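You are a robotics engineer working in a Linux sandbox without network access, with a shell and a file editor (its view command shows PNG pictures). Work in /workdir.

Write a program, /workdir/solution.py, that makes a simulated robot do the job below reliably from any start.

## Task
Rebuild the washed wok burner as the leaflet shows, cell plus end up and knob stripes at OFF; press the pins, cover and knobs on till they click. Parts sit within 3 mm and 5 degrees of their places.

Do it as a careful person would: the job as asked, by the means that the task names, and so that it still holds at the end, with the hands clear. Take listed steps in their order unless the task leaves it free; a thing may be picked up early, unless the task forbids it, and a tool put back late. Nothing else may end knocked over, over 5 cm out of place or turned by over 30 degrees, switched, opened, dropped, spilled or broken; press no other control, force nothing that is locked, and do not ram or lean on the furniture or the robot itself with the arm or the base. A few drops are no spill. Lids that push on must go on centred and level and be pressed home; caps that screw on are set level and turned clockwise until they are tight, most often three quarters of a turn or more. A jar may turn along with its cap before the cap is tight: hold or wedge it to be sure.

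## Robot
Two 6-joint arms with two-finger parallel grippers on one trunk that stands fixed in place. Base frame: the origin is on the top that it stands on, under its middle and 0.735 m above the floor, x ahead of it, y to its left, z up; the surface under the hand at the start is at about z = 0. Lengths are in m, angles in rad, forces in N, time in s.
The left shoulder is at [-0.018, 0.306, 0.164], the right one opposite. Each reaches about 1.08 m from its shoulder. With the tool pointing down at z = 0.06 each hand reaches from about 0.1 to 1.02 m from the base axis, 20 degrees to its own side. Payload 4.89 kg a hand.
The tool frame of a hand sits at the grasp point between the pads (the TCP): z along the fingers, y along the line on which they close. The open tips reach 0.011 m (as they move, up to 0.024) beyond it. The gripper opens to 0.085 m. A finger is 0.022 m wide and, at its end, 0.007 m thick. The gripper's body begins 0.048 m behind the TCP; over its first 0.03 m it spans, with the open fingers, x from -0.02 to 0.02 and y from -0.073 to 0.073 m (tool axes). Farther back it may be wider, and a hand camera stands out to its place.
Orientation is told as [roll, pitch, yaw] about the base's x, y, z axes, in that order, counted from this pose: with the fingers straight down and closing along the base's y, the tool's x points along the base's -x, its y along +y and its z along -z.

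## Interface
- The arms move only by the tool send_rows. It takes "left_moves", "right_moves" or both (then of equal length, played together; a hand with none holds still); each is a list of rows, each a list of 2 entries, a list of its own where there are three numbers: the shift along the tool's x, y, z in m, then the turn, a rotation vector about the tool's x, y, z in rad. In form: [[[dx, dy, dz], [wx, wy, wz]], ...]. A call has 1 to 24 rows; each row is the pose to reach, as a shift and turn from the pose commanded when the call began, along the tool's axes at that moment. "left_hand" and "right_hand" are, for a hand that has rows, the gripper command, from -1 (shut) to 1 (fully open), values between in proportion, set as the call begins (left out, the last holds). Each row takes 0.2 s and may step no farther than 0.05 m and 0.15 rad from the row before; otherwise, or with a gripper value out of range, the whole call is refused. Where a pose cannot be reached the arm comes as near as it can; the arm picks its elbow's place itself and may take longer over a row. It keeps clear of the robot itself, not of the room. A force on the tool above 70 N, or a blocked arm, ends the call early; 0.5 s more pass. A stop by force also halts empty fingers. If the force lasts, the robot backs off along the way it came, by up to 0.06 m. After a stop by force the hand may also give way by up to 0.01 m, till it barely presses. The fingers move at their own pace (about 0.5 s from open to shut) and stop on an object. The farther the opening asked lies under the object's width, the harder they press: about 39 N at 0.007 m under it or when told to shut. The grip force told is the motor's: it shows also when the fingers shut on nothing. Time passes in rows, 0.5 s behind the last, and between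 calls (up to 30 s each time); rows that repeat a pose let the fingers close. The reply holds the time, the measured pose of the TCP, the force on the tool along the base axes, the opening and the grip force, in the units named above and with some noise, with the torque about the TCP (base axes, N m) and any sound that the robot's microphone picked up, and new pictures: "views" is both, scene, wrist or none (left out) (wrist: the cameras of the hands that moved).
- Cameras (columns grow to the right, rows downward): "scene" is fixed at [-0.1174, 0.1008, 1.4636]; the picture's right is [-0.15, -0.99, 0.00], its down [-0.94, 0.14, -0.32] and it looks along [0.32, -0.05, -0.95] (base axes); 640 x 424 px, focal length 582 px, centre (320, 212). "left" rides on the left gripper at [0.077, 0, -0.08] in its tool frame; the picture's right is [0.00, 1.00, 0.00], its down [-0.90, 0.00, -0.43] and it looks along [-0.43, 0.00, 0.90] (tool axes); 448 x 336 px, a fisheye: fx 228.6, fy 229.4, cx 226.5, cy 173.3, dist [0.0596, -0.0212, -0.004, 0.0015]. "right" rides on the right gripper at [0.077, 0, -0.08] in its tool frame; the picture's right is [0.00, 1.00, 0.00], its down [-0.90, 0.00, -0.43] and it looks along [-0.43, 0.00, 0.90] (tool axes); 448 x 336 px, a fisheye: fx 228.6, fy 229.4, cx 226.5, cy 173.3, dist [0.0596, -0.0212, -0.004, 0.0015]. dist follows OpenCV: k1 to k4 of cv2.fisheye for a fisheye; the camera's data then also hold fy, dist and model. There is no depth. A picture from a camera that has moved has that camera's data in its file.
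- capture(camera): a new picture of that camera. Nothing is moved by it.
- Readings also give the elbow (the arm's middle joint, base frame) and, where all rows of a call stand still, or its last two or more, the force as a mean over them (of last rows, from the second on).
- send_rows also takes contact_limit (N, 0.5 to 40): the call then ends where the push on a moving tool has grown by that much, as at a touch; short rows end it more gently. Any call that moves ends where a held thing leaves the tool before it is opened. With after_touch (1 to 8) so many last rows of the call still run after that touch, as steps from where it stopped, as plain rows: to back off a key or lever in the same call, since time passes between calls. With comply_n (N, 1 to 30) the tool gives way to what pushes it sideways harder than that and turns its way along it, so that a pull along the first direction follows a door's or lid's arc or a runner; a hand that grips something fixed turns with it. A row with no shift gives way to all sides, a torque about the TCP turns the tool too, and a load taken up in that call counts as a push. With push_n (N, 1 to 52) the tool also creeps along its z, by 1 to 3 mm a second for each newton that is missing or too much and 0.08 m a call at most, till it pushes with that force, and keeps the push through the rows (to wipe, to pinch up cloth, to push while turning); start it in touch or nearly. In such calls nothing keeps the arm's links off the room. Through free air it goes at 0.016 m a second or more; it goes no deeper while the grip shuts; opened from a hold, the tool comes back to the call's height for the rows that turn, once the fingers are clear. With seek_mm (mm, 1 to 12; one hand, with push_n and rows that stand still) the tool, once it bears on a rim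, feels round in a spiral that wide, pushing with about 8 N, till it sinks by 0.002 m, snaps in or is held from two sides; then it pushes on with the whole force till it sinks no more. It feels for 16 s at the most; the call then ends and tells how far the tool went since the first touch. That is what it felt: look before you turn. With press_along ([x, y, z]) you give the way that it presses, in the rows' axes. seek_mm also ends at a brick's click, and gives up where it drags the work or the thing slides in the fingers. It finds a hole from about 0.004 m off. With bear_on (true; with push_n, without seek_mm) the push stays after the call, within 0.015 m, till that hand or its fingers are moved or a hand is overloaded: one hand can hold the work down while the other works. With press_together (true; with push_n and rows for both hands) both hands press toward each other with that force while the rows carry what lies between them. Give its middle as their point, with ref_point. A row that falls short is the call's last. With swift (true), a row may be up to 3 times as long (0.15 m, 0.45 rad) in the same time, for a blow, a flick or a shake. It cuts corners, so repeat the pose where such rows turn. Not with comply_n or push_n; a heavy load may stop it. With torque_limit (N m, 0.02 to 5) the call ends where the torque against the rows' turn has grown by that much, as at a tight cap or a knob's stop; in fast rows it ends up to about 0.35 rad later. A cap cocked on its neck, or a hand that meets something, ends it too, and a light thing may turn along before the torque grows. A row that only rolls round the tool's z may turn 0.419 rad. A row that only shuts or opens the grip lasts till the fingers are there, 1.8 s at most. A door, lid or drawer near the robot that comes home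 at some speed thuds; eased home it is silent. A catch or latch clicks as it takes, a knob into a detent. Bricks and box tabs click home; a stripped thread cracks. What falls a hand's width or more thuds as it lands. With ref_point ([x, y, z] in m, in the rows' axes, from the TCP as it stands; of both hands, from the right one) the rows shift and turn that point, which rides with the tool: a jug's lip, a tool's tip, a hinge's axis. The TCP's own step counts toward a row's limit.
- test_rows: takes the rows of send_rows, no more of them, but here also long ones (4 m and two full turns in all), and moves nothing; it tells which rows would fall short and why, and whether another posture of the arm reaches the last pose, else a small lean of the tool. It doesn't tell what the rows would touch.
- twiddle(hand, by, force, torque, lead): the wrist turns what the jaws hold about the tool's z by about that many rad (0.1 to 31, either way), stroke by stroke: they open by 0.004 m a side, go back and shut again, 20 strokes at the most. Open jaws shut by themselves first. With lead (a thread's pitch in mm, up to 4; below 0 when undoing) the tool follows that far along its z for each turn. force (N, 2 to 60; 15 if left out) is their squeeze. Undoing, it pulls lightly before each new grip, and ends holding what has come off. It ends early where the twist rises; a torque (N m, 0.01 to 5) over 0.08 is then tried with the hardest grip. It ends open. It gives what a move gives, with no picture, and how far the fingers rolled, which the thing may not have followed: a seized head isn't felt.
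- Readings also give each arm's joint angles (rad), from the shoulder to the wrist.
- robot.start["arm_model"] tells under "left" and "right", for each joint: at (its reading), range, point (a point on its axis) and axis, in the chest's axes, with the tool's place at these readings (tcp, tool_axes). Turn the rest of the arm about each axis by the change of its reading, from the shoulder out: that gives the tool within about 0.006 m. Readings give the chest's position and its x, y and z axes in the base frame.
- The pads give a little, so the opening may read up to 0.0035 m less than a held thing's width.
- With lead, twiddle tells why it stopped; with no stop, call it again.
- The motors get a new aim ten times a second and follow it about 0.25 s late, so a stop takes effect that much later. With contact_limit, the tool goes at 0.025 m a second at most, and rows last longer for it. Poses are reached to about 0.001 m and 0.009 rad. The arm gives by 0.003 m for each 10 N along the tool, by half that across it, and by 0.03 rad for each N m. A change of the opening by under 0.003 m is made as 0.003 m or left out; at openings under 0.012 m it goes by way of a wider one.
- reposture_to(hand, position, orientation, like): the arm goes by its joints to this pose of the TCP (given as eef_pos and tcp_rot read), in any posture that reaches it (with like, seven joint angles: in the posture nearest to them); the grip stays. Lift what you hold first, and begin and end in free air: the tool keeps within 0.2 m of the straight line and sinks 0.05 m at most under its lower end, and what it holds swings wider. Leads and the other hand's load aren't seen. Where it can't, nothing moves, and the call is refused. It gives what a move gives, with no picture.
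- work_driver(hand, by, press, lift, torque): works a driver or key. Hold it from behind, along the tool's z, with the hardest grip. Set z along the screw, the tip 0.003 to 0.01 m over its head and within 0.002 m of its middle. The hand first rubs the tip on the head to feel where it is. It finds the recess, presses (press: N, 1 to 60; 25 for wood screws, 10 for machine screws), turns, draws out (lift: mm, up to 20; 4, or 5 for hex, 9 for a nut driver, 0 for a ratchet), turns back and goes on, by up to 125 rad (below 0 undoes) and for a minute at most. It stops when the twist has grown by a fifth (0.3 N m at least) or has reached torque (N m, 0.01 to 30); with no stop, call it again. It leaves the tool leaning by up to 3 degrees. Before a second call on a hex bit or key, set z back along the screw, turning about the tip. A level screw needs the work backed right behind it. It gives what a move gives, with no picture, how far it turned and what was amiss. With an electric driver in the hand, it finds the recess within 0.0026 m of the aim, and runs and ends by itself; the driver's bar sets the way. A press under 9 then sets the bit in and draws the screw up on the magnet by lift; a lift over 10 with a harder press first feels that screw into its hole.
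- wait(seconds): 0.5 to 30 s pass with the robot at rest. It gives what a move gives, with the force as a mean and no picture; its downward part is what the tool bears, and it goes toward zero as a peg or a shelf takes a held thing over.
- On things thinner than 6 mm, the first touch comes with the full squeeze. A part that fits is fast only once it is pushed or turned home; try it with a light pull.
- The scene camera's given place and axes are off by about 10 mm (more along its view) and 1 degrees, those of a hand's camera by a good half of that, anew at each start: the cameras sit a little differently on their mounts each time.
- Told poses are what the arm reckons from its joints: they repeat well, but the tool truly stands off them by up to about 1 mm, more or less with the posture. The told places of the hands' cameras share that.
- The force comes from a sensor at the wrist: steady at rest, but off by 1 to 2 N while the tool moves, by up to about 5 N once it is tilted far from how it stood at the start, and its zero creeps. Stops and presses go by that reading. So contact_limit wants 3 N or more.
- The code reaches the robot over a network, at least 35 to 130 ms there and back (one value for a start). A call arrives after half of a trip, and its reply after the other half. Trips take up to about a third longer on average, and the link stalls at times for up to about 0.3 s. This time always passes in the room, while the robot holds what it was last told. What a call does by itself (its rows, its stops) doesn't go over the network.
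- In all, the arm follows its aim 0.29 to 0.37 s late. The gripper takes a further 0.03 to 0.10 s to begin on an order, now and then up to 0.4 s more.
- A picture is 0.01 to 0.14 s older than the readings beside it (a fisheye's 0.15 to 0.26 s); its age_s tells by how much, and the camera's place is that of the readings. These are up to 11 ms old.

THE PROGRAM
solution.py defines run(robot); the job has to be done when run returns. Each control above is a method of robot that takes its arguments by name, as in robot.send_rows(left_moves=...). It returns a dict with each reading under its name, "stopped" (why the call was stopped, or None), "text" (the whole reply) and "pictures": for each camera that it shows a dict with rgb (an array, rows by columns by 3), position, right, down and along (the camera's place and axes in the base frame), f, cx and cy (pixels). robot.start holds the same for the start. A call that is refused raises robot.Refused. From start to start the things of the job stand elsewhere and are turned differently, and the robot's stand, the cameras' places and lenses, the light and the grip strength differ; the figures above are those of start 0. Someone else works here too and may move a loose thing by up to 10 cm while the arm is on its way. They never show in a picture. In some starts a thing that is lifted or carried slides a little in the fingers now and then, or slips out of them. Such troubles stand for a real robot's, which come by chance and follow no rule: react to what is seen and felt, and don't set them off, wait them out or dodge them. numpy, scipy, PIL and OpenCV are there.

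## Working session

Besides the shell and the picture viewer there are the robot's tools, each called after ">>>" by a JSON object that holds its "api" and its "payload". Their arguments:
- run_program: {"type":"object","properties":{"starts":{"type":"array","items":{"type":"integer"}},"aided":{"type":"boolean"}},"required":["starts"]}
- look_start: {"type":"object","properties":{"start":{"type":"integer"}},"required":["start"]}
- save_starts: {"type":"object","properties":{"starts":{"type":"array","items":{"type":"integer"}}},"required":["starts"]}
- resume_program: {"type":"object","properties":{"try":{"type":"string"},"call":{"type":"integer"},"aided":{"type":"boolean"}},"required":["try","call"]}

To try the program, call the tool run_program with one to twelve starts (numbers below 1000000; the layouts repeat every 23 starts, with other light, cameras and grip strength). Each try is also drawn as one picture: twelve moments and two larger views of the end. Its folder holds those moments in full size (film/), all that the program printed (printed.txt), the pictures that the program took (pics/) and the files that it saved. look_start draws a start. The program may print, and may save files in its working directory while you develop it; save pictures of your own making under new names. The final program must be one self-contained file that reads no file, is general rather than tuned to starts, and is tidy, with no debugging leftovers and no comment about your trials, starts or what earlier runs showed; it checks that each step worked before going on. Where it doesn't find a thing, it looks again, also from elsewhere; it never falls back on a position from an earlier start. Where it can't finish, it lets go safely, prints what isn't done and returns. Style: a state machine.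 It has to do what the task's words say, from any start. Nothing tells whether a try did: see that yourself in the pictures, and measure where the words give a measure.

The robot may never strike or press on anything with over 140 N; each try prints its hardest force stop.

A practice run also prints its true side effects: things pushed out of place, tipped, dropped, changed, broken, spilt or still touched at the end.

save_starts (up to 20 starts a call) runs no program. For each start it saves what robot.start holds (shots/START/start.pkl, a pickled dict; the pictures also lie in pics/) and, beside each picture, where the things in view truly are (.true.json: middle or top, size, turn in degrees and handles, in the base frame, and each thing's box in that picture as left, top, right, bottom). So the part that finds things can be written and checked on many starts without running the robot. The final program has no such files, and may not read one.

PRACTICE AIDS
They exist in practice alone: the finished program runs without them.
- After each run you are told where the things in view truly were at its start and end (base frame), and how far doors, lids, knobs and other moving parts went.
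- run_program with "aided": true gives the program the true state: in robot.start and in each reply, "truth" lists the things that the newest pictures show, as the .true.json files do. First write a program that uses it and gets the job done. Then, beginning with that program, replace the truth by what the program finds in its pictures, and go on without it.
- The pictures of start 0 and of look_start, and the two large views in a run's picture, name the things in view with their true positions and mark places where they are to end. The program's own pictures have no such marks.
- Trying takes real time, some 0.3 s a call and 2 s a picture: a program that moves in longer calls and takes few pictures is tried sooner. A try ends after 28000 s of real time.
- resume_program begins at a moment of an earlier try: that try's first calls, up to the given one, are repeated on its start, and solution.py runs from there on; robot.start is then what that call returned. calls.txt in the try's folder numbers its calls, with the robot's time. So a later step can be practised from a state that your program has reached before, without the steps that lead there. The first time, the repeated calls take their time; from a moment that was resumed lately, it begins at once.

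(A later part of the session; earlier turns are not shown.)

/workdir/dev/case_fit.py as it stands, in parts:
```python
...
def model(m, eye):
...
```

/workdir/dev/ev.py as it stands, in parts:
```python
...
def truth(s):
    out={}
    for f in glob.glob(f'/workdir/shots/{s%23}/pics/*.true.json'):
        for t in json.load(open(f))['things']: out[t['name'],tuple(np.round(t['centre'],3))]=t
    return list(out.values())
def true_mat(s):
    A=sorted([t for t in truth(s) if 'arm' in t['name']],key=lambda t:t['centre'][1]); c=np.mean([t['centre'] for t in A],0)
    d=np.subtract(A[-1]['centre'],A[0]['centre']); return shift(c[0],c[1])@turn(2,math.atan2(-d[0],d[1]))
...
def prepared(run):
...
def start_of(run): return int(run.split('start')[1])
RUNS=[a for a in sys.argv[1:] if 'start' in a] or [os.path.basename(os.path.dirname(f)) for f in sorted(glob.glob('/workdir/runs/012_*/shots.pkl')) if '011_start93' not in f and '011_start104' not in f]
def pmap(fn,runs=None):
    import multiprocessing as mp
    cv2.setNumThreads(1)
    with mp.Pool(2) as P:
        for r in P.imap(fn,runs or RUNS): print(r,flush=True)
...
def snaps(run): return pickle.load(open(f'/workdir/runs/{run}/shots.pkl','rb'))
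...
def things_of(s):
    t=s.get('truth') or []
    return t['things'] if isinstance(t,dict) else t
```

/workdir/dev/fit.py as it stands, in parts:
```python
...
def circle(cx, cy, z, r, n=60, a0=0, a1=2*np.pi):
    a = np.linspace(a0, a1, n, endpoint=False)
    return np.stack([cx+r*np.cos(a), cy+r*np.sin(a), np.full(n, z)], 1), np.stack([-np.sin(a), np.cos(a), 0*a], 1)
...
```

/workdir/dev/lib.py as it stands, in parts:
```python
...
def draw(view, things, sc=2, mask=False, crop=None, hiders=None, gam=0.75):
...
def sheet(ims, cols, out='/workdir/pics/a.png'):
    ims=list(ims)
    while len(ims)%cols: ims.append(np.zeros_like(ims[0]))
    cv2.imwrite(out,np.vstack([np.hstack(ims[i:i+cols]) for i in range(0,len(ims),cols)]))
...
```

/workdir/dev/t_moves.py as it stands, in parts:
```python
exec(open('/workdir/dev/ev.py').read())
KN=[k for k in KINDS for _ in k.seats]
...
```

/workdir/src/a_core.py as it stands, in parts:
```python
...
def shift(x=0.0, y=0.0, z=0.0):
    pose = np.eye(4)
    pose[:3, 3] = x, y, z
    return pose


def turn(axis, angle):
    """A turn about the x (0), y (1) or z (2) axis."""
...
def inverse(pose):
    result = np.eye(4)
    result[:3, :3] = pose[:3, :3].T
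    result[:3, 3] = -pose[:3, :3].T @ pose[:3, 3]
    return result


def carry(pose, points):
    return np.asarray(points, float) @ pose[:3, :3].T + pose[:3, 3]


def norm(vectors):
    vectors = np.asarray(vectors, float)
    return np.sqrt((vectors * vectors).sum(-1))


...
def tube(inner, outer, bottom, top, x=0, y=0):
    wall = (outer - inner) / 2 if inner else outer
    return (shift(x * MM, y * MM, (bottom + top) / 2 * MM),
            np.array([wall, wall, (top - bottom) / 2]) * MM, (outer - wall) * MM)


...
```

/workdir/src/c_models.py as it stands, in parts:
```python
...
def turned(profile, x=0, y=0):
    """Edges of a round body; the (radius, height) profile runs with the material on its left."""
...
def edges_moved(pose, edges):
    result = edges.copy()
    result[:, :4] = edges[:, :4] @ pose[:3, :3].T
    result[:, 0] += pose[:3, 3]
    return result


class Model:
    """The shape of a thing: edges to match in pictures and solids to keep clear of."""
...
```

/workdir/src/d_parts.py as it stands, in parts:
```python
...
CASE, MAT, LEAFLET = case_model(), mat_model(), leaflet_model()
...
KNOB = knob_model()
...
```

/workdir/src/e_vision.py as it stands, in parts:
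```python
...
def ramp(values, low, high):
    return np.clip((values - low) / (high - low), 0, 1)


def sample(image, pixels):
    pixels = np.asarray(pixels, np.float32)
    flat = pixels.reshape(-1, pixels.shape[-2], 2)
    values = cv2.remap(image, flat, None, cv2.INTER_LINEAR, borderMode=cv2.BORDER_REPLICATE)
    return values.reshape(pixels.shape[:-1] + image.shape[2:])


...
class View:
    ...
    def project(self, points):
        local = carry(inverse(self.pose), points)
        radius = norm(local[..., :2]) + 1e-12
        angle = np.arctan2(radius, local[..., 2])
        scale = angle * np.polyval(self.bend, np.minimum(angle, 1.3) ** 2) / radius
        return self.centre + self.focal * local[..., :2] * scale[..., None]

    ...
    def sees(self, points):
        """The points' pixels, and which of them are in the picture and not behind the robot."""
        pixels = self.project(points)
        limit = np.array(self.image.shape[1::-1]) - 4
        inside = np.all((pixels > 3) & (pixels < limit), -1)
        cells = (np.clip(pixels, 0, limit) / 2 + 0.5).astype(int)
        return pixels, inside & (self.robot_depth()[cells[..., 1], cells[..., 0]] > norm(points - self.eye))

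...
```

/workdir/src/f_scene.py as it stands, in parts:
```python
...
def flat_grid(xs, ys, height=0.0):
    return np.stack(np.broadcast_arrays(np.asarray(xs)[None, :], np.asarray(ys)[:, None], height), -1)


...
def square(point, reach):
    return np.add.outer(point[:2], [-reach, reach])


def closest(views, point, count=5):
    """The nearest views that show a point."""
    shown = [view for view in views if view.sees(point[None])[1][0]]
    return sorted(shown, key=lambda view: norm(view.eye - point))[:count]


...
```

```bash
cd /workdir; export OMP_NUM_THREADS=1 OPENBLAS_NUM_THREADS=1; cat >> dev/ev.py <<'E'
def all_truth(run):
    """truth at the survey, from every picture"""
    out=[]
    for t in [t for s in snaps(run) if s.get('state') in ('','survey','close') for t in things_of(s)][::-1]+truth(start_of(run)):
        if not any(u['name']==t['name'] and (norm(np.subtract(u['centre'],t['centre']))<0.02 or t['name'].split()[-1] not in ('arm','knob','bezel')) for u in out): out.append(t)
    return out
KEY={'drip pan':'pan','white spark pin':'white','copper flame sensor':'copper','burner head':'head','flame ring':'ring','centre burner':'centre','support arm':'arm','cell':'red','cell cover':'cover','bezel':'bezel','knob':'knob'}
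def true_scene(run):
    """scene with parts at their true places (upright); copper from the run's own findings"""
    S,V=prepared(run); T=all_truth(run); S.mat=true_mat(start_of(run)); used=[]
    for p in S.parts:
        for t in T:
            if KEY[p.kind.name] in t['name'] and not any(t is u for u in used):
                used.append(t); p.pose=shift(*t['centre'])@turn(2,math.radians(t['yaw']+(90 if p.kind.model is KNOB else 0)))@shift(*-p.kind.model.middle); p.true=t; break
    return S,V
E
cat > dev/t_x.py <<'E'
exec(open('/workdir/dev/ev.py').read())
def oddness(v,S):
    lv=np.log(v.image.mean(-1)+0.1)
    d=np.abs(cv2.GaussianBlur(lv,(0,0),0.7)-cv2.GaussianBlur(lv,(0,0),2.0)); n=np.median(d)
    odd=ramp(d,3*n,3*n+0.015).astype(np.float32)
    known=np.zeros(d.shape,np.uint8)
    for m,pose in [(CASE,S.case),(LEAFLET,S.leaflet)]+[(p.kind.model,p.pose) for p in S.parts if p.pose is not None]:
        pts=carry(pose,m.edges[::3,0])
        if m is CASE: pts=np.vstack([pts,pts*[1,1,0]])
        px=v.project(pts); ok=carry(inverse(v.pose),pts)[:,2]>0.03
        if ok.sum()>3: cv2.fillConvexPoly(known,cv2.convexHull(np.int32(px[ok])),1)
    e=edges_moved(S.mat,MAT.edges); pts=(e[:,None,0]+e[:,None,1]*np.linspace(-.006,.006,13)[:,None]).reshape(-1,3)
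    px,seen=v.sees(pts); px=np.int32(px[seen]+.5); known[px[:,1],px[:,0]]=1
    known=cv2.dilate(known,np.ones((7,7)))
    return np.dstack([odd*(1-known),1-known]).astype(np.float32),n
def one(run):
    S,V=true_scene(run); pin=S.parts[1]; tp=pin.pose; pin.pose=None
    O=[oddness(v,S) for v in V]; c=carry(S.mat,MAT.middle); ims=[];res=[]
    for h in (0.039,0.022,0.003):
        xs,ys=(np.arange(a,b,0.0015) for a,b in square(c,0.27)); g=flat_grid(xs,ys,h)
        loc=carry(inverse(S.mat),g); g[...,2]+=0.008*((loc[...,0]>-.214)&(loc[...,0]<.066)&(abs(loc[...,1])<.135))
        tot=0
        for v,(o,n) in zip(V,O):
            d=norm(g-v.eye)
            if d.min()>0.45: continue
            px,seen=v.sees(g); tot=tot+sample(o,px)*(seen*np.minimum(0.25/d,1.2)**3)[...,None]
        m=cv2.GaussianBlur(np.float32(tot[...,0]),(0,0),1)/(tot[...,1]+0.7)
        ims.append(m)
    ims.append(np.cbrt(ims[0]*ims[1]*ims[2])); out=[]
    for m in ims:
        i,j=int((tp[1,3]-ys[0])/.0015+.5),int((tp[0,3]-xs[0])/.0015+.5); s=m[i-2:i+3,j-2:j+3].max(); pk=m[(m==maximum_filter(m,11))]
        res.append('%.2f #%d'%(s,(pk>s).sum()))
        im=cv2.cvtColor(np.uint8(np.clip(m*400,0,255)),8); cv2.circle(im,(j,i),12,(0,0,255),1); out.append(im)
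    cv2.imwrite(f'/tmp/odd_{run}.png',np.hstack(out))
    return run,res,np.round([n for o,n in O][-3:],4)
pmap(one)
sheet([cv2.imread(f'/tmp/odd_{r}.png') for r in RUNS[:5]],1)
E
time python3 dev/t_x.py
```

```text
('012_start0', ['0.51 #27', '0.45 #43', '0.62 #16', '0.42 #10'], array([0.006, 0.012, 0.007], dtype=float32))
('012_start1', ['0.70 #3', '0.54 #24', '0.61 #42', '0.48 #9'], array([0.006, 0.007, 0.006], dtype=float32))
('012_start10', ['0.74 #7', '0.62 #17', '0.80 #13', '0.65 #1'], array([0.004, 0.004, 0.004], dtype=float32))
('012_start11', ['0.75 #6', '0.64 #14', '0.65 #22', '0.54 #7'], array([0.018, 0.006, 0.006], dtype=float32))
('012_start12', ['0.72 #6', '0.37 #44', '0.59 #32', '0.49 #1'], array([0.007, 0.006, 0.009], dtype=float32))
('012_start13', ['0.68 #13', '0.61 #33', '0.72 #24', '0.65 #3'], array([0.005, 0.007, 0.011], dtype=float32))
('012_start3', ['0.65 #10', '0.52 #30', '0.60 #43', '0.50 #2'], array([0.005, 0.007, 0.005], dtype=float32))
('012_start4', ['0.67 #11', '0.44 #49', '0.75 #26', '0.51 #5'], array([0.005, 0.006, 0.007], dtype=float32))
('012_start6', ['0.63 #8', '0.43 #54', '0.75 #9', '0.54 #4'], array([0.007, 0.005, 0.008], dtype=float32))
('012_start7', ['0.66 #14', '0.45 #44', '0.67 #32', '0.55 #3'], array([0.005, 0.007, 0.004], dtype=float32))
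('012_start8', ['0.71 #8', '0.45 #42', '0.71 #19', '0.54 #8'], array([0.007, 0.006, 0.004], dtype=float32))
('012_start9', ['0.60 #21', '0.47 #37', '0.56 #50', '0.42 #20'], array([0.005, 0.006, 0.006], dtype=float32))
real	0m39.143s
user	1m2.291s
sys	0m2.707s
```

View /workdir/pics/a.png

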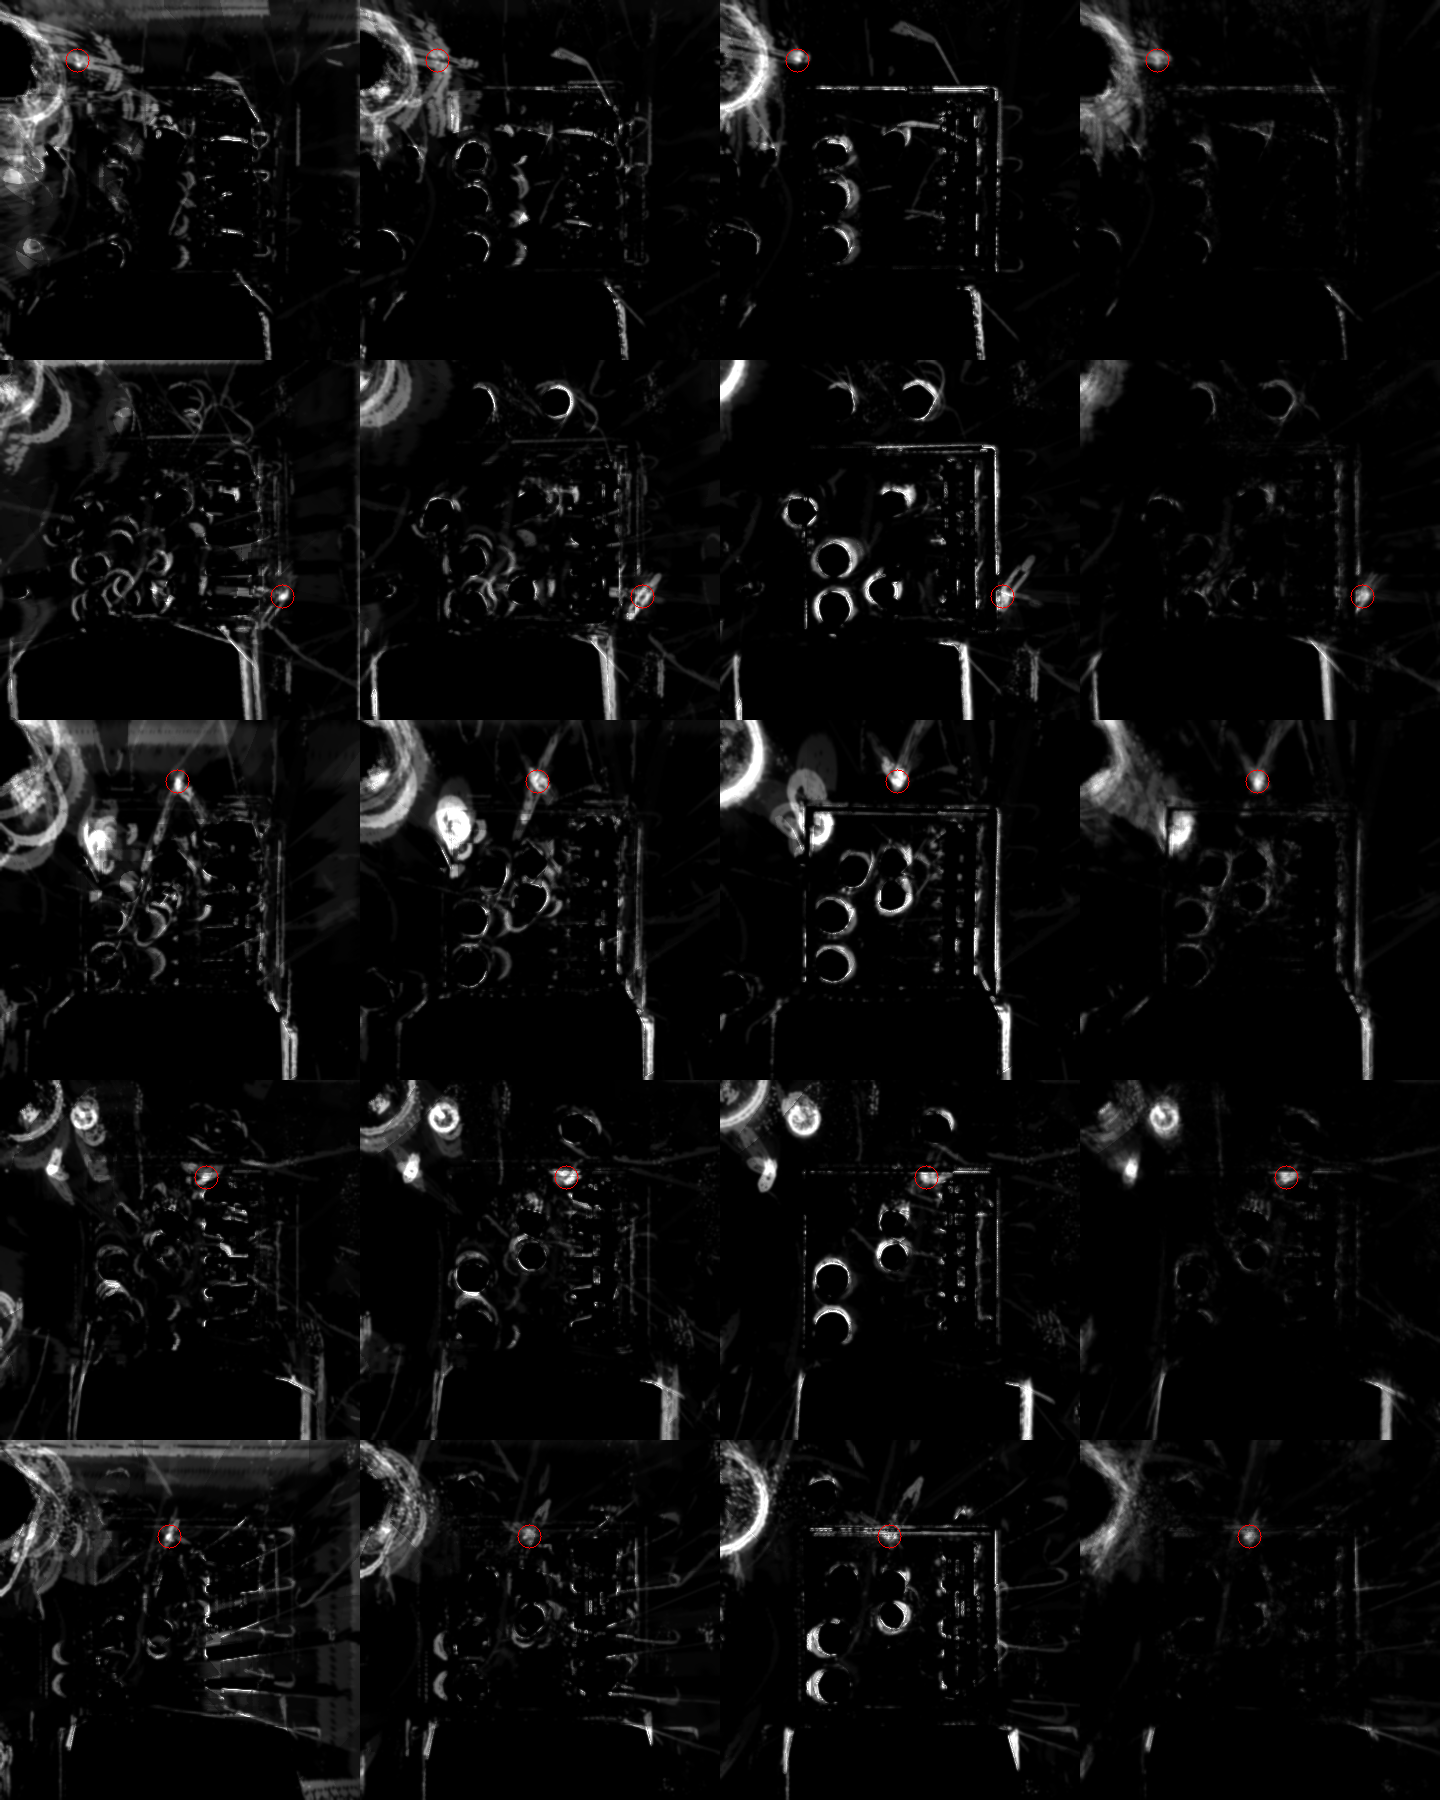

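```bash
cd /workdir; export OMP_NUM_THREADS=1 OPENBLAS_NUM_THREADS=1; cat > dev/t_x.py <<'E'
exec(open('/workdir/dev/ev.py').read())
FOOT=Model([turned([(76,0),(75,0),(75,20),(60,20),(60,21)])],[tube(0,75,0,20)])
ims=[]
for run in ('012_start0','012_start12','012_start10'):
    S,V=prepared(run)
    for c in ((0.06,-0.42,0),(0.06,0.42,0),(0,0,0)):
        v=closest(V,np.array(c)+[0.09,0,0],1)[0]
        ims.append(draw(v,[(FOOT,shift(*c))],2,mask=True,crop=(np.array(c)+[0.03,0,0],420),gam=0.55))
sheet(ims,3)
E
python3 dev/t_x.py
```

```text
(no output)
```

View /workdir/pics/a.png

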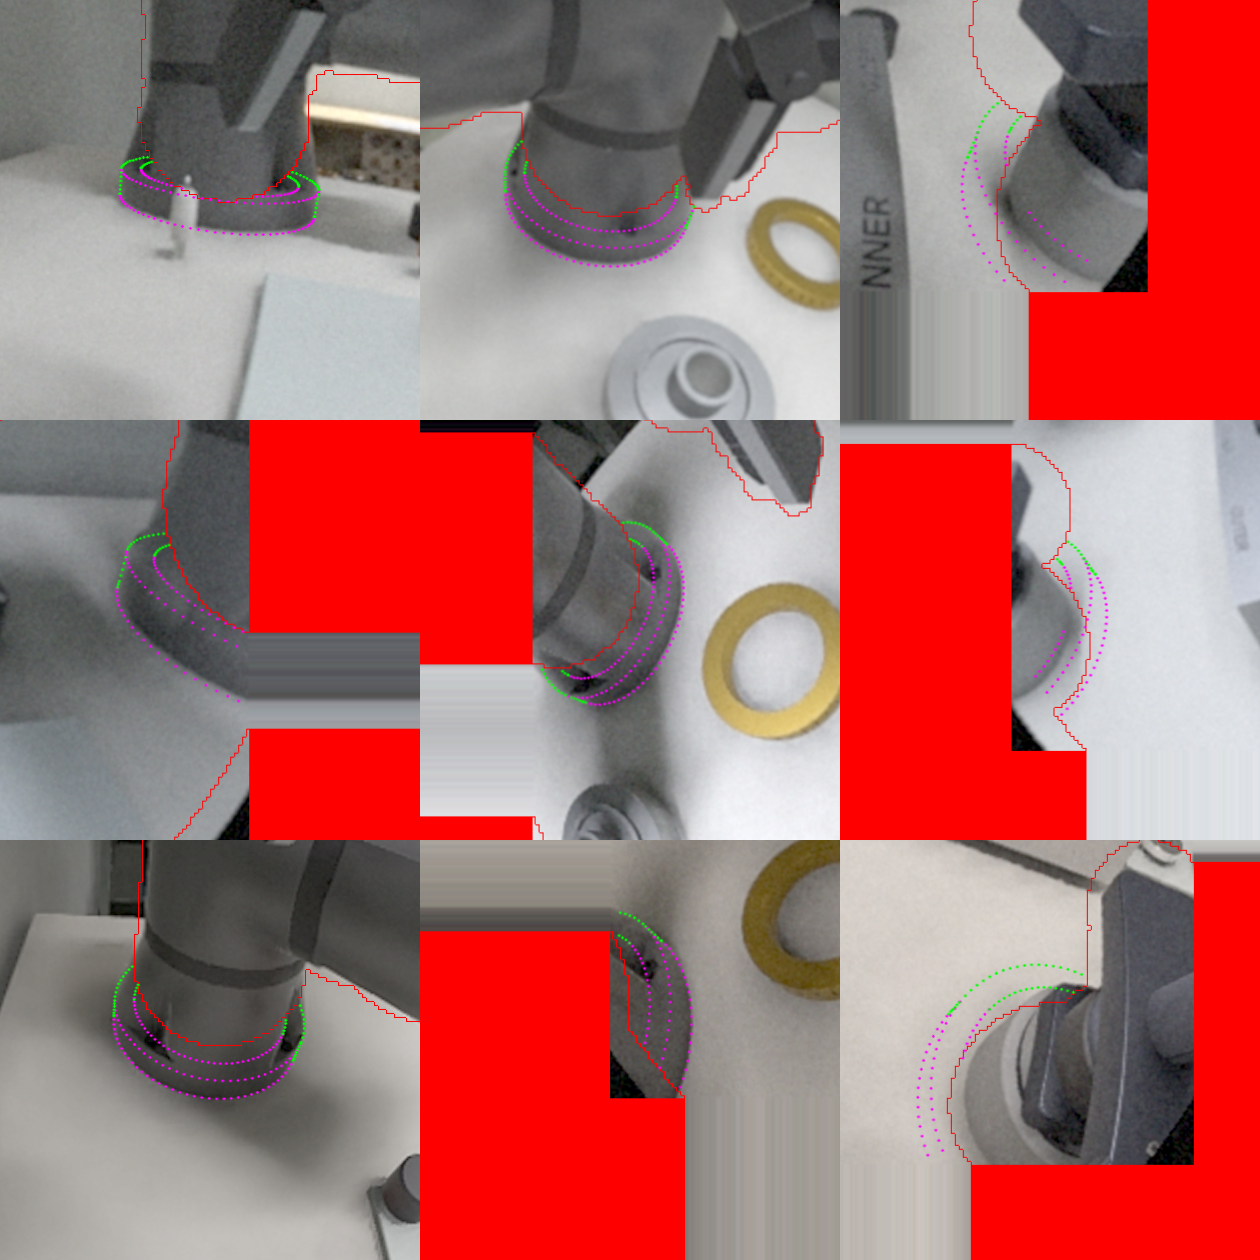

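```bash
cd /workdir; ls; wc -l src/* dev/*
```

```text
dev
pics
runs
shots
solution.py
src
start0
   243 src/a_core.py
   150 src/b_motion.py
    86 src/c_models.py
   119 src/d_parts.py
   187 src/e_vision.py
   334 src/f_scene.py
   153 src/g_plan.py
   145 src/h_worker.py
   248 src/i_job.py
    14 dev/aid_pin.py
    73 dev/base.py
    10 dev/build.py
    10 dev/c1.pkl
    35 dev/c2.pkl
    46 dev/case_fit.py
    43 dev/col_fit.py
    63 dev/ev.py
    69 dev/fit.py
    33 dev/geo.py
    45 dev/hooks.py
    28 dev/kin.py
    57 dev/lib.py
     2 dev/log.sh
    23 dev/m1.py
    19 dev/m2.py
    23 dev/m3.py
    33 dev/m4.py
    33 dev/m5.py
    35 dev/m6.py
    40 dev/meas.py
    32 dev/meas2.py
    35 dev/meas3.py
    23 dev/meas4.py
    14 dev/mont.py
     9 dev/mont2.py
    14 dev/t.py
     9 dev/t_a.py
     8 dev/t_case.py
    15 dev/t_core.py
    13 dev/t_crop.py
    25 dev/t_find.py
    15 dev/t_leaf.py
    11 dev/t_mat.py
    13 dev/t_moves.py
    17 dev/t_slide.py
     9 dev/t_x.py
  2661 total
```

```bash
cd /workdir; cat src/a_core.py src/b_motion.py
```

```text
"""Rebuilds the wok burner as its leaflet shows.

A state machine finds the case and the parts with the hand cameras, then takes each part in the
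leaflet's order: look, grip, measure it in the hand, seat it by force, let go, check.
"""
import itertools
import math
from dataclasses import dataclass

import cv2
import numpy as np
from scipy.ndimage import maximum_filter
from scipy.spatial.transform import Rotation

MM = 0.001
TURN = 2 * math.pi
UP = np.array([0.0, 0.0, 1.0])
HANDS = ('left', 'right')
OTHER = {'left': 'right', 'right': 'left'}


# ---------------------------------------------------------------- poses (4 x 4 matrices)

def shift(x=0.0, y=0.0, z=0.0):
    pose = np.eye(4)
    pose[:3, 3] = x, y, z
    return pose


def turn(axis, angle):
    """A turn about the x (0), y (1) or z (2) axis."""
    i, j = (axis + 1) % 3, (axis + 2) % 3
    pose = np.eye(4)
    pose[i, i] = pose[j, j] = math.cos(angle)
    pose[j, i], pose[i, j] = math.sin(angle), -math.sin(angle)
    return pose


def twist(vector):
    """The pose for a shift (first three numbers) and a rotation vector (last three)."""
    pose = shift(*vector[:3])
    pose[:3, :3] = cv2.Rodrigues(np.array(vector[3:6], float))[0]
    return pose


def between(a, b):
    """Shift and rotation vector that lead from pose a to pose b, in the axes of a."""
    step = inverse(a) @ b
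    return step[:3, 3], Rotation.from_matrix(step[:3, :3]).as_rotvec()


def inverse(pose):
    result = np.eye(4)
    result[:3, :3] = pose[:3, :3].T
    result[:3, 3] = -pose[:3, :3].T @ pose[:3, 3]
    return result


def carry(pose, points):
    return np.asarray(points, float) @ pose[:3, :3].T + pose[:3, 3]


def norm(vectors):
    vectors = np.asarray(vectors, float)
    return np.sqrt((vectors * vectors).sum(-1))


def unit(vectors):
    return vectors / (norm(vectors)[..., None] + 1e-12)


def heading(pose):
    return math.atan2(pose[1, 0], pose[0, 0])


def tilt(pose):
    return math.acos(np.clip(pose[2, 2], -1, 1))


def wrap(angle):
    return (angle + math.pi) % TURN - math.pi


DOWN = turn(1, math.pi)


# ---------------------------------------------------------------- kinematics

BASE = np.array([0.06, 0.42, 0.164])
UPPER, FORE, WRIST, SIDE, HAND = 0.425, 0.392, 0.100, 0.134, 0.242
MIRROR = {'left': np.eye(4), 'right': np.diag([1.0, -1.0, 1.0, 1.0])}
JOINT_LOW = np.array([-2.9, -1.6, 0.2, -1.1, 0.35, -2.98])
JOINT_HIGH = np.array([2.9, 1.9, 2.82, 4.7, 2.8, 2.98])


def link_frames(hand, q):
    """Frames of the shoulder, the upper arm, the forearm, the wrist and the tool."""
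    shoulder = MIRROR[hand] @ shift(*BASE) @ turn(2, -q[0])
    upper = shoulder @ turn(1, q[1])
    fore = upper @ shift(z=UPPER) @ turn(1, q[2])
    wrist = fore @ shift(z=FORE) @ turn(1, -q[3])
    tool = (wrist @ shift(WRIST, -SIDE) @ turn(0, q[4] - math.pi / 2) @ turn(2, q[5])
            @ DOWN @ shift(z=HAND) @ MIRROR[hand])
    return shoulder, upper, fore, wrist, tool


def tool_pose(hand, q):
    return link_frames(hand, q)[-1]


def joints_for(hand, pose):
    """The elbow-up joint angles for a tool pose, or None where it is out of reach."""
    pose = MIRROR[hand] @ pose @ MIRROR[hand]
    x, y, z = pose[:3, 3] - pose[:3, 2] * HAND - BASE
    radius = math.hypot(x, y)
    if radius < SIDE + 0.02:
        return None
    pan = -math.atan2(y, x) - math.asin(SIDE / radius)
    local = turn(2, pan) @ pose @ DOWN
    pitch = math.atan2(local[0, 2], local[2, 2])
    ahead = math.sqrt(radius ** 2 - SIDE ** 2) - WRIST * math.cos(pitch)
    z += WRIST * math.sin(pitch)
    cosine = (ahead ** 2 + z ** 2 - UPPER ** 2 - FORE ** 2) / (2 * UPPER * FORE)
    if abs(cosine) >= 1:
        return None
    elbow = math.acos(cosine)
    lift = math.atan2(ahead, z) - math.atan2(FORE * math.sin(elbow), UPPER + FORE * cosine)
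    q = np.array([pan, lift, elbow, lift + elbow - pitch,
                  math.acos(np.clip(local[1, 2], -1, 1)), math.atan2(local[1, 0], local[1, 1])])
    return q if np.all((q > JOINT_LOW) & (q < JOINT_HIGH)) else None


# ---------------------------------------------------------------- the robot's body as balls

def balls(a, b, radius, count):
    return [[*point, radius] for point in np.linspace(a, b, count)]


ARM_BALLS = [np.array(link) * MM for link in (
    balls((0, 0, -100), (0, 0, 20), 62, 4),
    balls((0, -38, 0), (0, -158, 0), 61, 4) + balls((0, -138, 50), (0, -138, 400), 52, 9),
    balls((0, -27, 0), (0, -147, 0), 57, 4) + balls((0, -7, 60), (0, -7, 390), 42, 9),
    balls((0, 13, 0), (0, -127, 0), 42, 5) + balls((20, -134, 0), (110, -134, 0), 42, 3))]
ARM_ROOT, ARM_WRIST, ARM_END = 17, 30, 38
PALM_BALLS = np.array(
    balls((0, 0, -262), (0, 0, -170), 42, 4) + balls((0, 0, -145), (0, 0, -115), 39, 2)
    + balls((0, -25, -68), (0, 25, -68), 22, 3) + balls((-42, -8, -93), (-42, 8, -93), 16, 2)
    + balls((-42, 0, -108), (50, 0, -108), 17, 2) + balls((72, 0, -98), (84, 0, -97), 19, 2)) * MM
TRUNK_BALLS = np.array(
    balls((0, 0, 0), (0, 0, 0), 52, 1) + balls((0, 0, 40), (0, 0, 70), 35, 2)
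    + balls((-60, 0, 95), (68, 0, 95), 31, 6) + balls((-15, 0, 130), (-100, 0, 800), 35, 18)
    + balls((-100, -50, 850), (-100, 50, 850), 100, 2)) * MM


def fingertip(width):
    """How far the fingertips reach beyond the TCP at this opening."""
    return 0.0248 - 2.5 * (width - 0.012) ** 2


def finger_balls(width):
    side, tip = width / 2 / MM, fingertip(width) / MM
    finger = [ball for x in (-8, 0, 8) for ball in
              balls((x, side + 3.5, tip - 3.5), (x, side + 3.5, tip - 34), 3.5, 5)
              + balls((x, side + 9, tip - 10), (x, side + 9, tip - 34), 3.7, 4)]
    for x in (-7, 7):
        finger += balls((x, side + 10, tip - 46), (x, side + 20, tip - 54), 12, 2)
        finger += balls((x, side + 22, tip - 62), (x, 40 + side / 3, -68), 14, 2)
        finger += balls((x * 1.6, side + 4, tip - 49), (x * 1.6, 9 + side / 3, -50), 9, 2)
    finger = np.array(finger) * MM
    return np.vstack([finger, finger * [1, -1, 1, 1]])


def placed(pose, some_balls):
    return np.column_stack([carry(pose, some_balls[:, :3]), some_balls[:, 3]])


def body_balls(hand, q, tool_balls):
    return np.vstack([placed(frame, link) for frame, link
                      in zip(link_frames(hand, q), ARM_BALLS + [tool_balls])])


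def ball_gap(a, b):
    squares = (a[:, :3] ** 2).sum(1)[:, None] + (b[:, :3] ** 2).sum(1) - 2 * a[:, :3] @ b[:, :3].T
    return (np.sqrt(np.maximum(squares, 0)) - a[:, 3:] - b[:, 3]).min()


# ---------------------------------------------------------------- things as boxes and tubes

def box(low, high):
    """A solid: its pose, its half sizes and, for a tube, the middle radius of its wall."""
    low, high = np.array(low) * MM, np.array(high) * MM
    return shift(*(low + high) / 2), (high - low) / 2, -1.0


def tube(inner, outer, bottom, top, x=0, y=0):
    wall = (outer - inner) / 2 if inner else outer
    return (shift(x * MM, y * MM, (bottom + top) / 2 * MM),
            np.array([wall, wall, (top - bottom) / 2]) * MM, (outer - wall) * MM)


def moved(pose, solids):
    return [(pose @ place, half, middle) for place, half, middle in solids]


class Solids:
    """Answers distance and line-of-sight questions for many solids at once."""

    def __init__(self, solids):
        back = np.array([inverse(solid[0]) for solid in solids])
        self.axes, self.offset = back[:, :3, :3].reshape(-1, 3).T, back[:, :3, 3]
        self.half = np.array([solid[1] for solid in solids])
        self.middle = np.array([solid[2] for solid in solids])
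        self.round = self.middle >= 0

    def local(self, points):
        return (points @ self.axes).reshape(len(points), -1, 3) + self.offset

    def distance(self, points):
        local = np.abs(self.local(points))
        radial = np.abs(np.hypot(local[..., 0], local[..., 1]) - self.middle)
        local[..., 0] = np.where(self.round, radial, local[..., 0])
        local[:, self.round, 1] = -1
        over = local - self.half
        return (norm(np.maximum(over, 0)) + np.minimum(over.max(-1), 0)).min(1)

    def gap(self, some_balls):
        return (self.distance(some_balls[:, :3]) - some_balls[:, 3]).min()

    def hide(self, points, eye):
        """Which of the points can't be seen from the eye."""
        start = self.local(points)
        ray = self.local(eye[None]) - start + 1e-9
        half = self.half - 0.3 * MM
        near = np.minimum((-half - start) / ray, (half - start) / ray)
        far = np.maximum((-half - start) / ray, (half - start) / ray)
        enter = np.maximum(np.where(self.round, near[..., 2], near.max(-1)), 0)
        leave = np.minimum(np.where(self.round, far[..., 2], far.min(-1)), 1)
        start, ray = start[..., :2], ray[..., :2]
        closest = np.clip(-(start * ray).sum(-1) / (ray * ray).sum(-1), enter, leave)
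        radii = [norm(start + ray * t[..., None]) for t in (closest, enter, leave)]
        in_wall = ((radii[0] < self.middle + half[:, 0])
                   & (np.maximum(radii[1], radii[2]) > self.middle - half[:, 0]))
        return ((enter < leave) & (in_wall | ~self.round)).any(1)


# ---------------------------------------------------------------- moving the arms

OPEN = 0.085
OWN_GAP = 0.034
TRAVEL_GAP = 0.02
PARKED = np.array([0, -0.5, 1.0, 0.5, TURN / 4, 0])


class Trouble(Exception):
    """A step did not work out; the state machine decides what to try next."""


class Arms:
    """Plans and runs the arms' moves and keeps their latest readings."""

    def __init__(self, robot):
        self.robot = robot
        self.reply = robot.start
        self.load = {hand: np.zeros((0, 4)) for hand in HANDS}
        self.random = np.random.default_rng(0)

    def pose(self, hand):
        pose = shift(*self.reply[hand + '_eef_pos'])
        pose[:3, :3] = Rotation.from_euler('xyz', self.reply[hand + '_tcp_rot']).as_matrix()
        return pose @ DOWN

    def joints(self, hand):
        return np.delete(np.array(self.reply[hand + '_joint angles']), 2)

    def parked(self, hand):
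        return np.abs(self.joints(hand) - PARKED).max() < 0.05

    def width(self, hand):
        return self.reply[hand + '_width']

    def force(self, hand):
        return np.array(self.reply[hand + '_wrist_force'])

    def tool_balls(self, hand, width=None):
        fingers = finger_balls(self.width(hand) if width is None else width)
        return np.vstack([PALM_BALLS, fingers, self.load[hand]])

    def balls(self, hand):
        return body_balls(hand, self.joints(hand), self.tool_balls(hand))

    def gauge(self, hand, solids, tool_balls=None, other_joints=None):
        """A function of joint angles: the gap to the solids, and the spare gap to the robot."""
        other = OTHER[hand]
        tool_balls = self.tool_balls(hand) if tool_balls is None else tool_balls
        other_joints = self.joints(other) if other_joints is None else other_joints
        others = body_balls(other, other_joints, self.tool_balls(other))
        others = np.vstack([others, TRUNK_BALLS - [0, 0, 0, 0.008]])

        def gaps(q):
            body = body_balls(hand, q, tool_balls)
            own = min(ball_gap(body[ARM_WRIST:], body[:ARM_ROOT]), ball_gap(body[4:], others))
            return solids.gap(body[8:]), own - OWN_GAP
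        return gaps

    def route(self, hand, start, goal, gaps):
        """Joint waypoints from the start to the goal that keep clear, or None."""
        least = np.minimum(np.minimum(gaps(start), gaps(goal)) - 0.004, [TRAVEL_GAP, 0])

        def clear(path):
            steps = spread(path, 0.04)
            return all(np.all(gaps(q) >= least) for q in steps[::5] + steps)

        def raised(q, height):
            return joints_for(hand, shift(z=height) @ tool_pose(hand, q))

        if clear([start, goal]):
            return [start, goal]
        tops = [tool_pose(hand, q)[2, 3] for q in (start, goal)]
        for height in (0, 0.04, 0.1, 0.2):
            path = [start, raised(start, max(tops) + height - tops[0]),
                    raised(goal, max(tops) + height - tops[1]), goal]
            if all(q is not None for q in path) and clear(path):
                return path
        for attempt in range(300):
            vias = [start + (goal - start) * share + self.detour(0.2 + attempt / 400)
                    for share in ((0.5,), (0.1, 0.9))[attempt % 2]]
            path = [start, *np.clip(vias, JOINT_LOW, JOINT_HIGH), goal]
            if clear(path):
                return path
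        return None

    def detour(self, size):
        """A random change of the joints that keeps the tool's lean."""
        pan, lift, elbow = self.random.normal(0, size, 3)
        return np.array([pan, lift, elbow, lift + elbow, 0, 0])

    def rows(self, hand, poses):
        here = self.pose(hand)
        return [[part.tolist() for part in between(here, pose)] for pose in poses]

    def reaches(self, hand, poses):
        """Asks the robot whether it can pass through these poses."""
        poses = [poses[i] for i in np.unique(np.linspace(0, len(poses) - 1, 24).round().astype(int))]
        try:
            reply = self.robot.test_rows(**{hand + '_moves': self.rows(hand, poses)})
        except self.robot.Refused:
            return False
        return 'every row' in reply['text']

    def send(self, hand, poses, width=None, **options):
        """Runs the poses as rows and tells why they were stopped, if they were."""
        if width is not None:
            options[hand + '_hand'] = float(np.clip(2 * width / OPEN - 1, -1, 1))
        for first in range(0, len(poses), 24):
            options[hand + '_moves'] = self.rows(hand, poses[first:first + 24])
            try:
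                self.reply = self.robot.send_rows(**options)
            except self.robot.Refused as refusal:
                raise Trouble(f'a move was refused: {refusal}') from refusal
            if self.reply['stopped']:
                return self.reply['stopped']
            if 'out of reach' in self.reply['text']:
                return 'out of reach'
        return None

    def line(self, hand, goal, step=0.04, rest=1, **options):
        """Moves the tool straight to a pose."""
        here = self.pose(hand)
        move, spin = between(here, goal)
        count = max(1, math.ceil(max(norm(move) / step, norm(spin) / 0.13)))
        poses = [here @ twist(np.r_[move, spin] * i / count) for i in range(1, count + 1)]
        return self.send(hand, poses + [goal] * rest, **options)

    def grip(self, hand, width, rest=3):
        return self.send(hand, [self.pose(hand)] * rest, width=width)

    def follow(self, hand, path, rest=2, **options):
        """Moves the arm along joint waypoints, setting off and arriving gently."""
        offset = self.pose(hand) @ inverse(tool_pose(hand, path[0]))
        fine = [offset @ tool_pose(hand, q) for q in spread(path, 0.008)]
        steps = [between(a, b) for a, b in zip(fine, fine[1:])]
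        way = np.cumsum([0] + [max(norm(move) / 0.04, norm(spin) / 0.13) for move, spin in steps])
        marks = np.linspace(0.35, way[-1] - 0.3, math.ceil(way[-1] + 0.35)) if way[-1] > 0.7 else []
        poses = [fine[i] for i in np.searchsorted(way, marks)]
        return self.send(hand, poses + [fine[-1]] * (rest + 1), **options)


def spread(path, step):
    """The joint path with points no farther apart than the step."""
    points = [path[0]]
    for a, b in zip(path, path[1:]):
        points += list(np.linspace(a, b, math.ceil(np.abs(b - a).max() / step) + 1)[1:])
    return points
```

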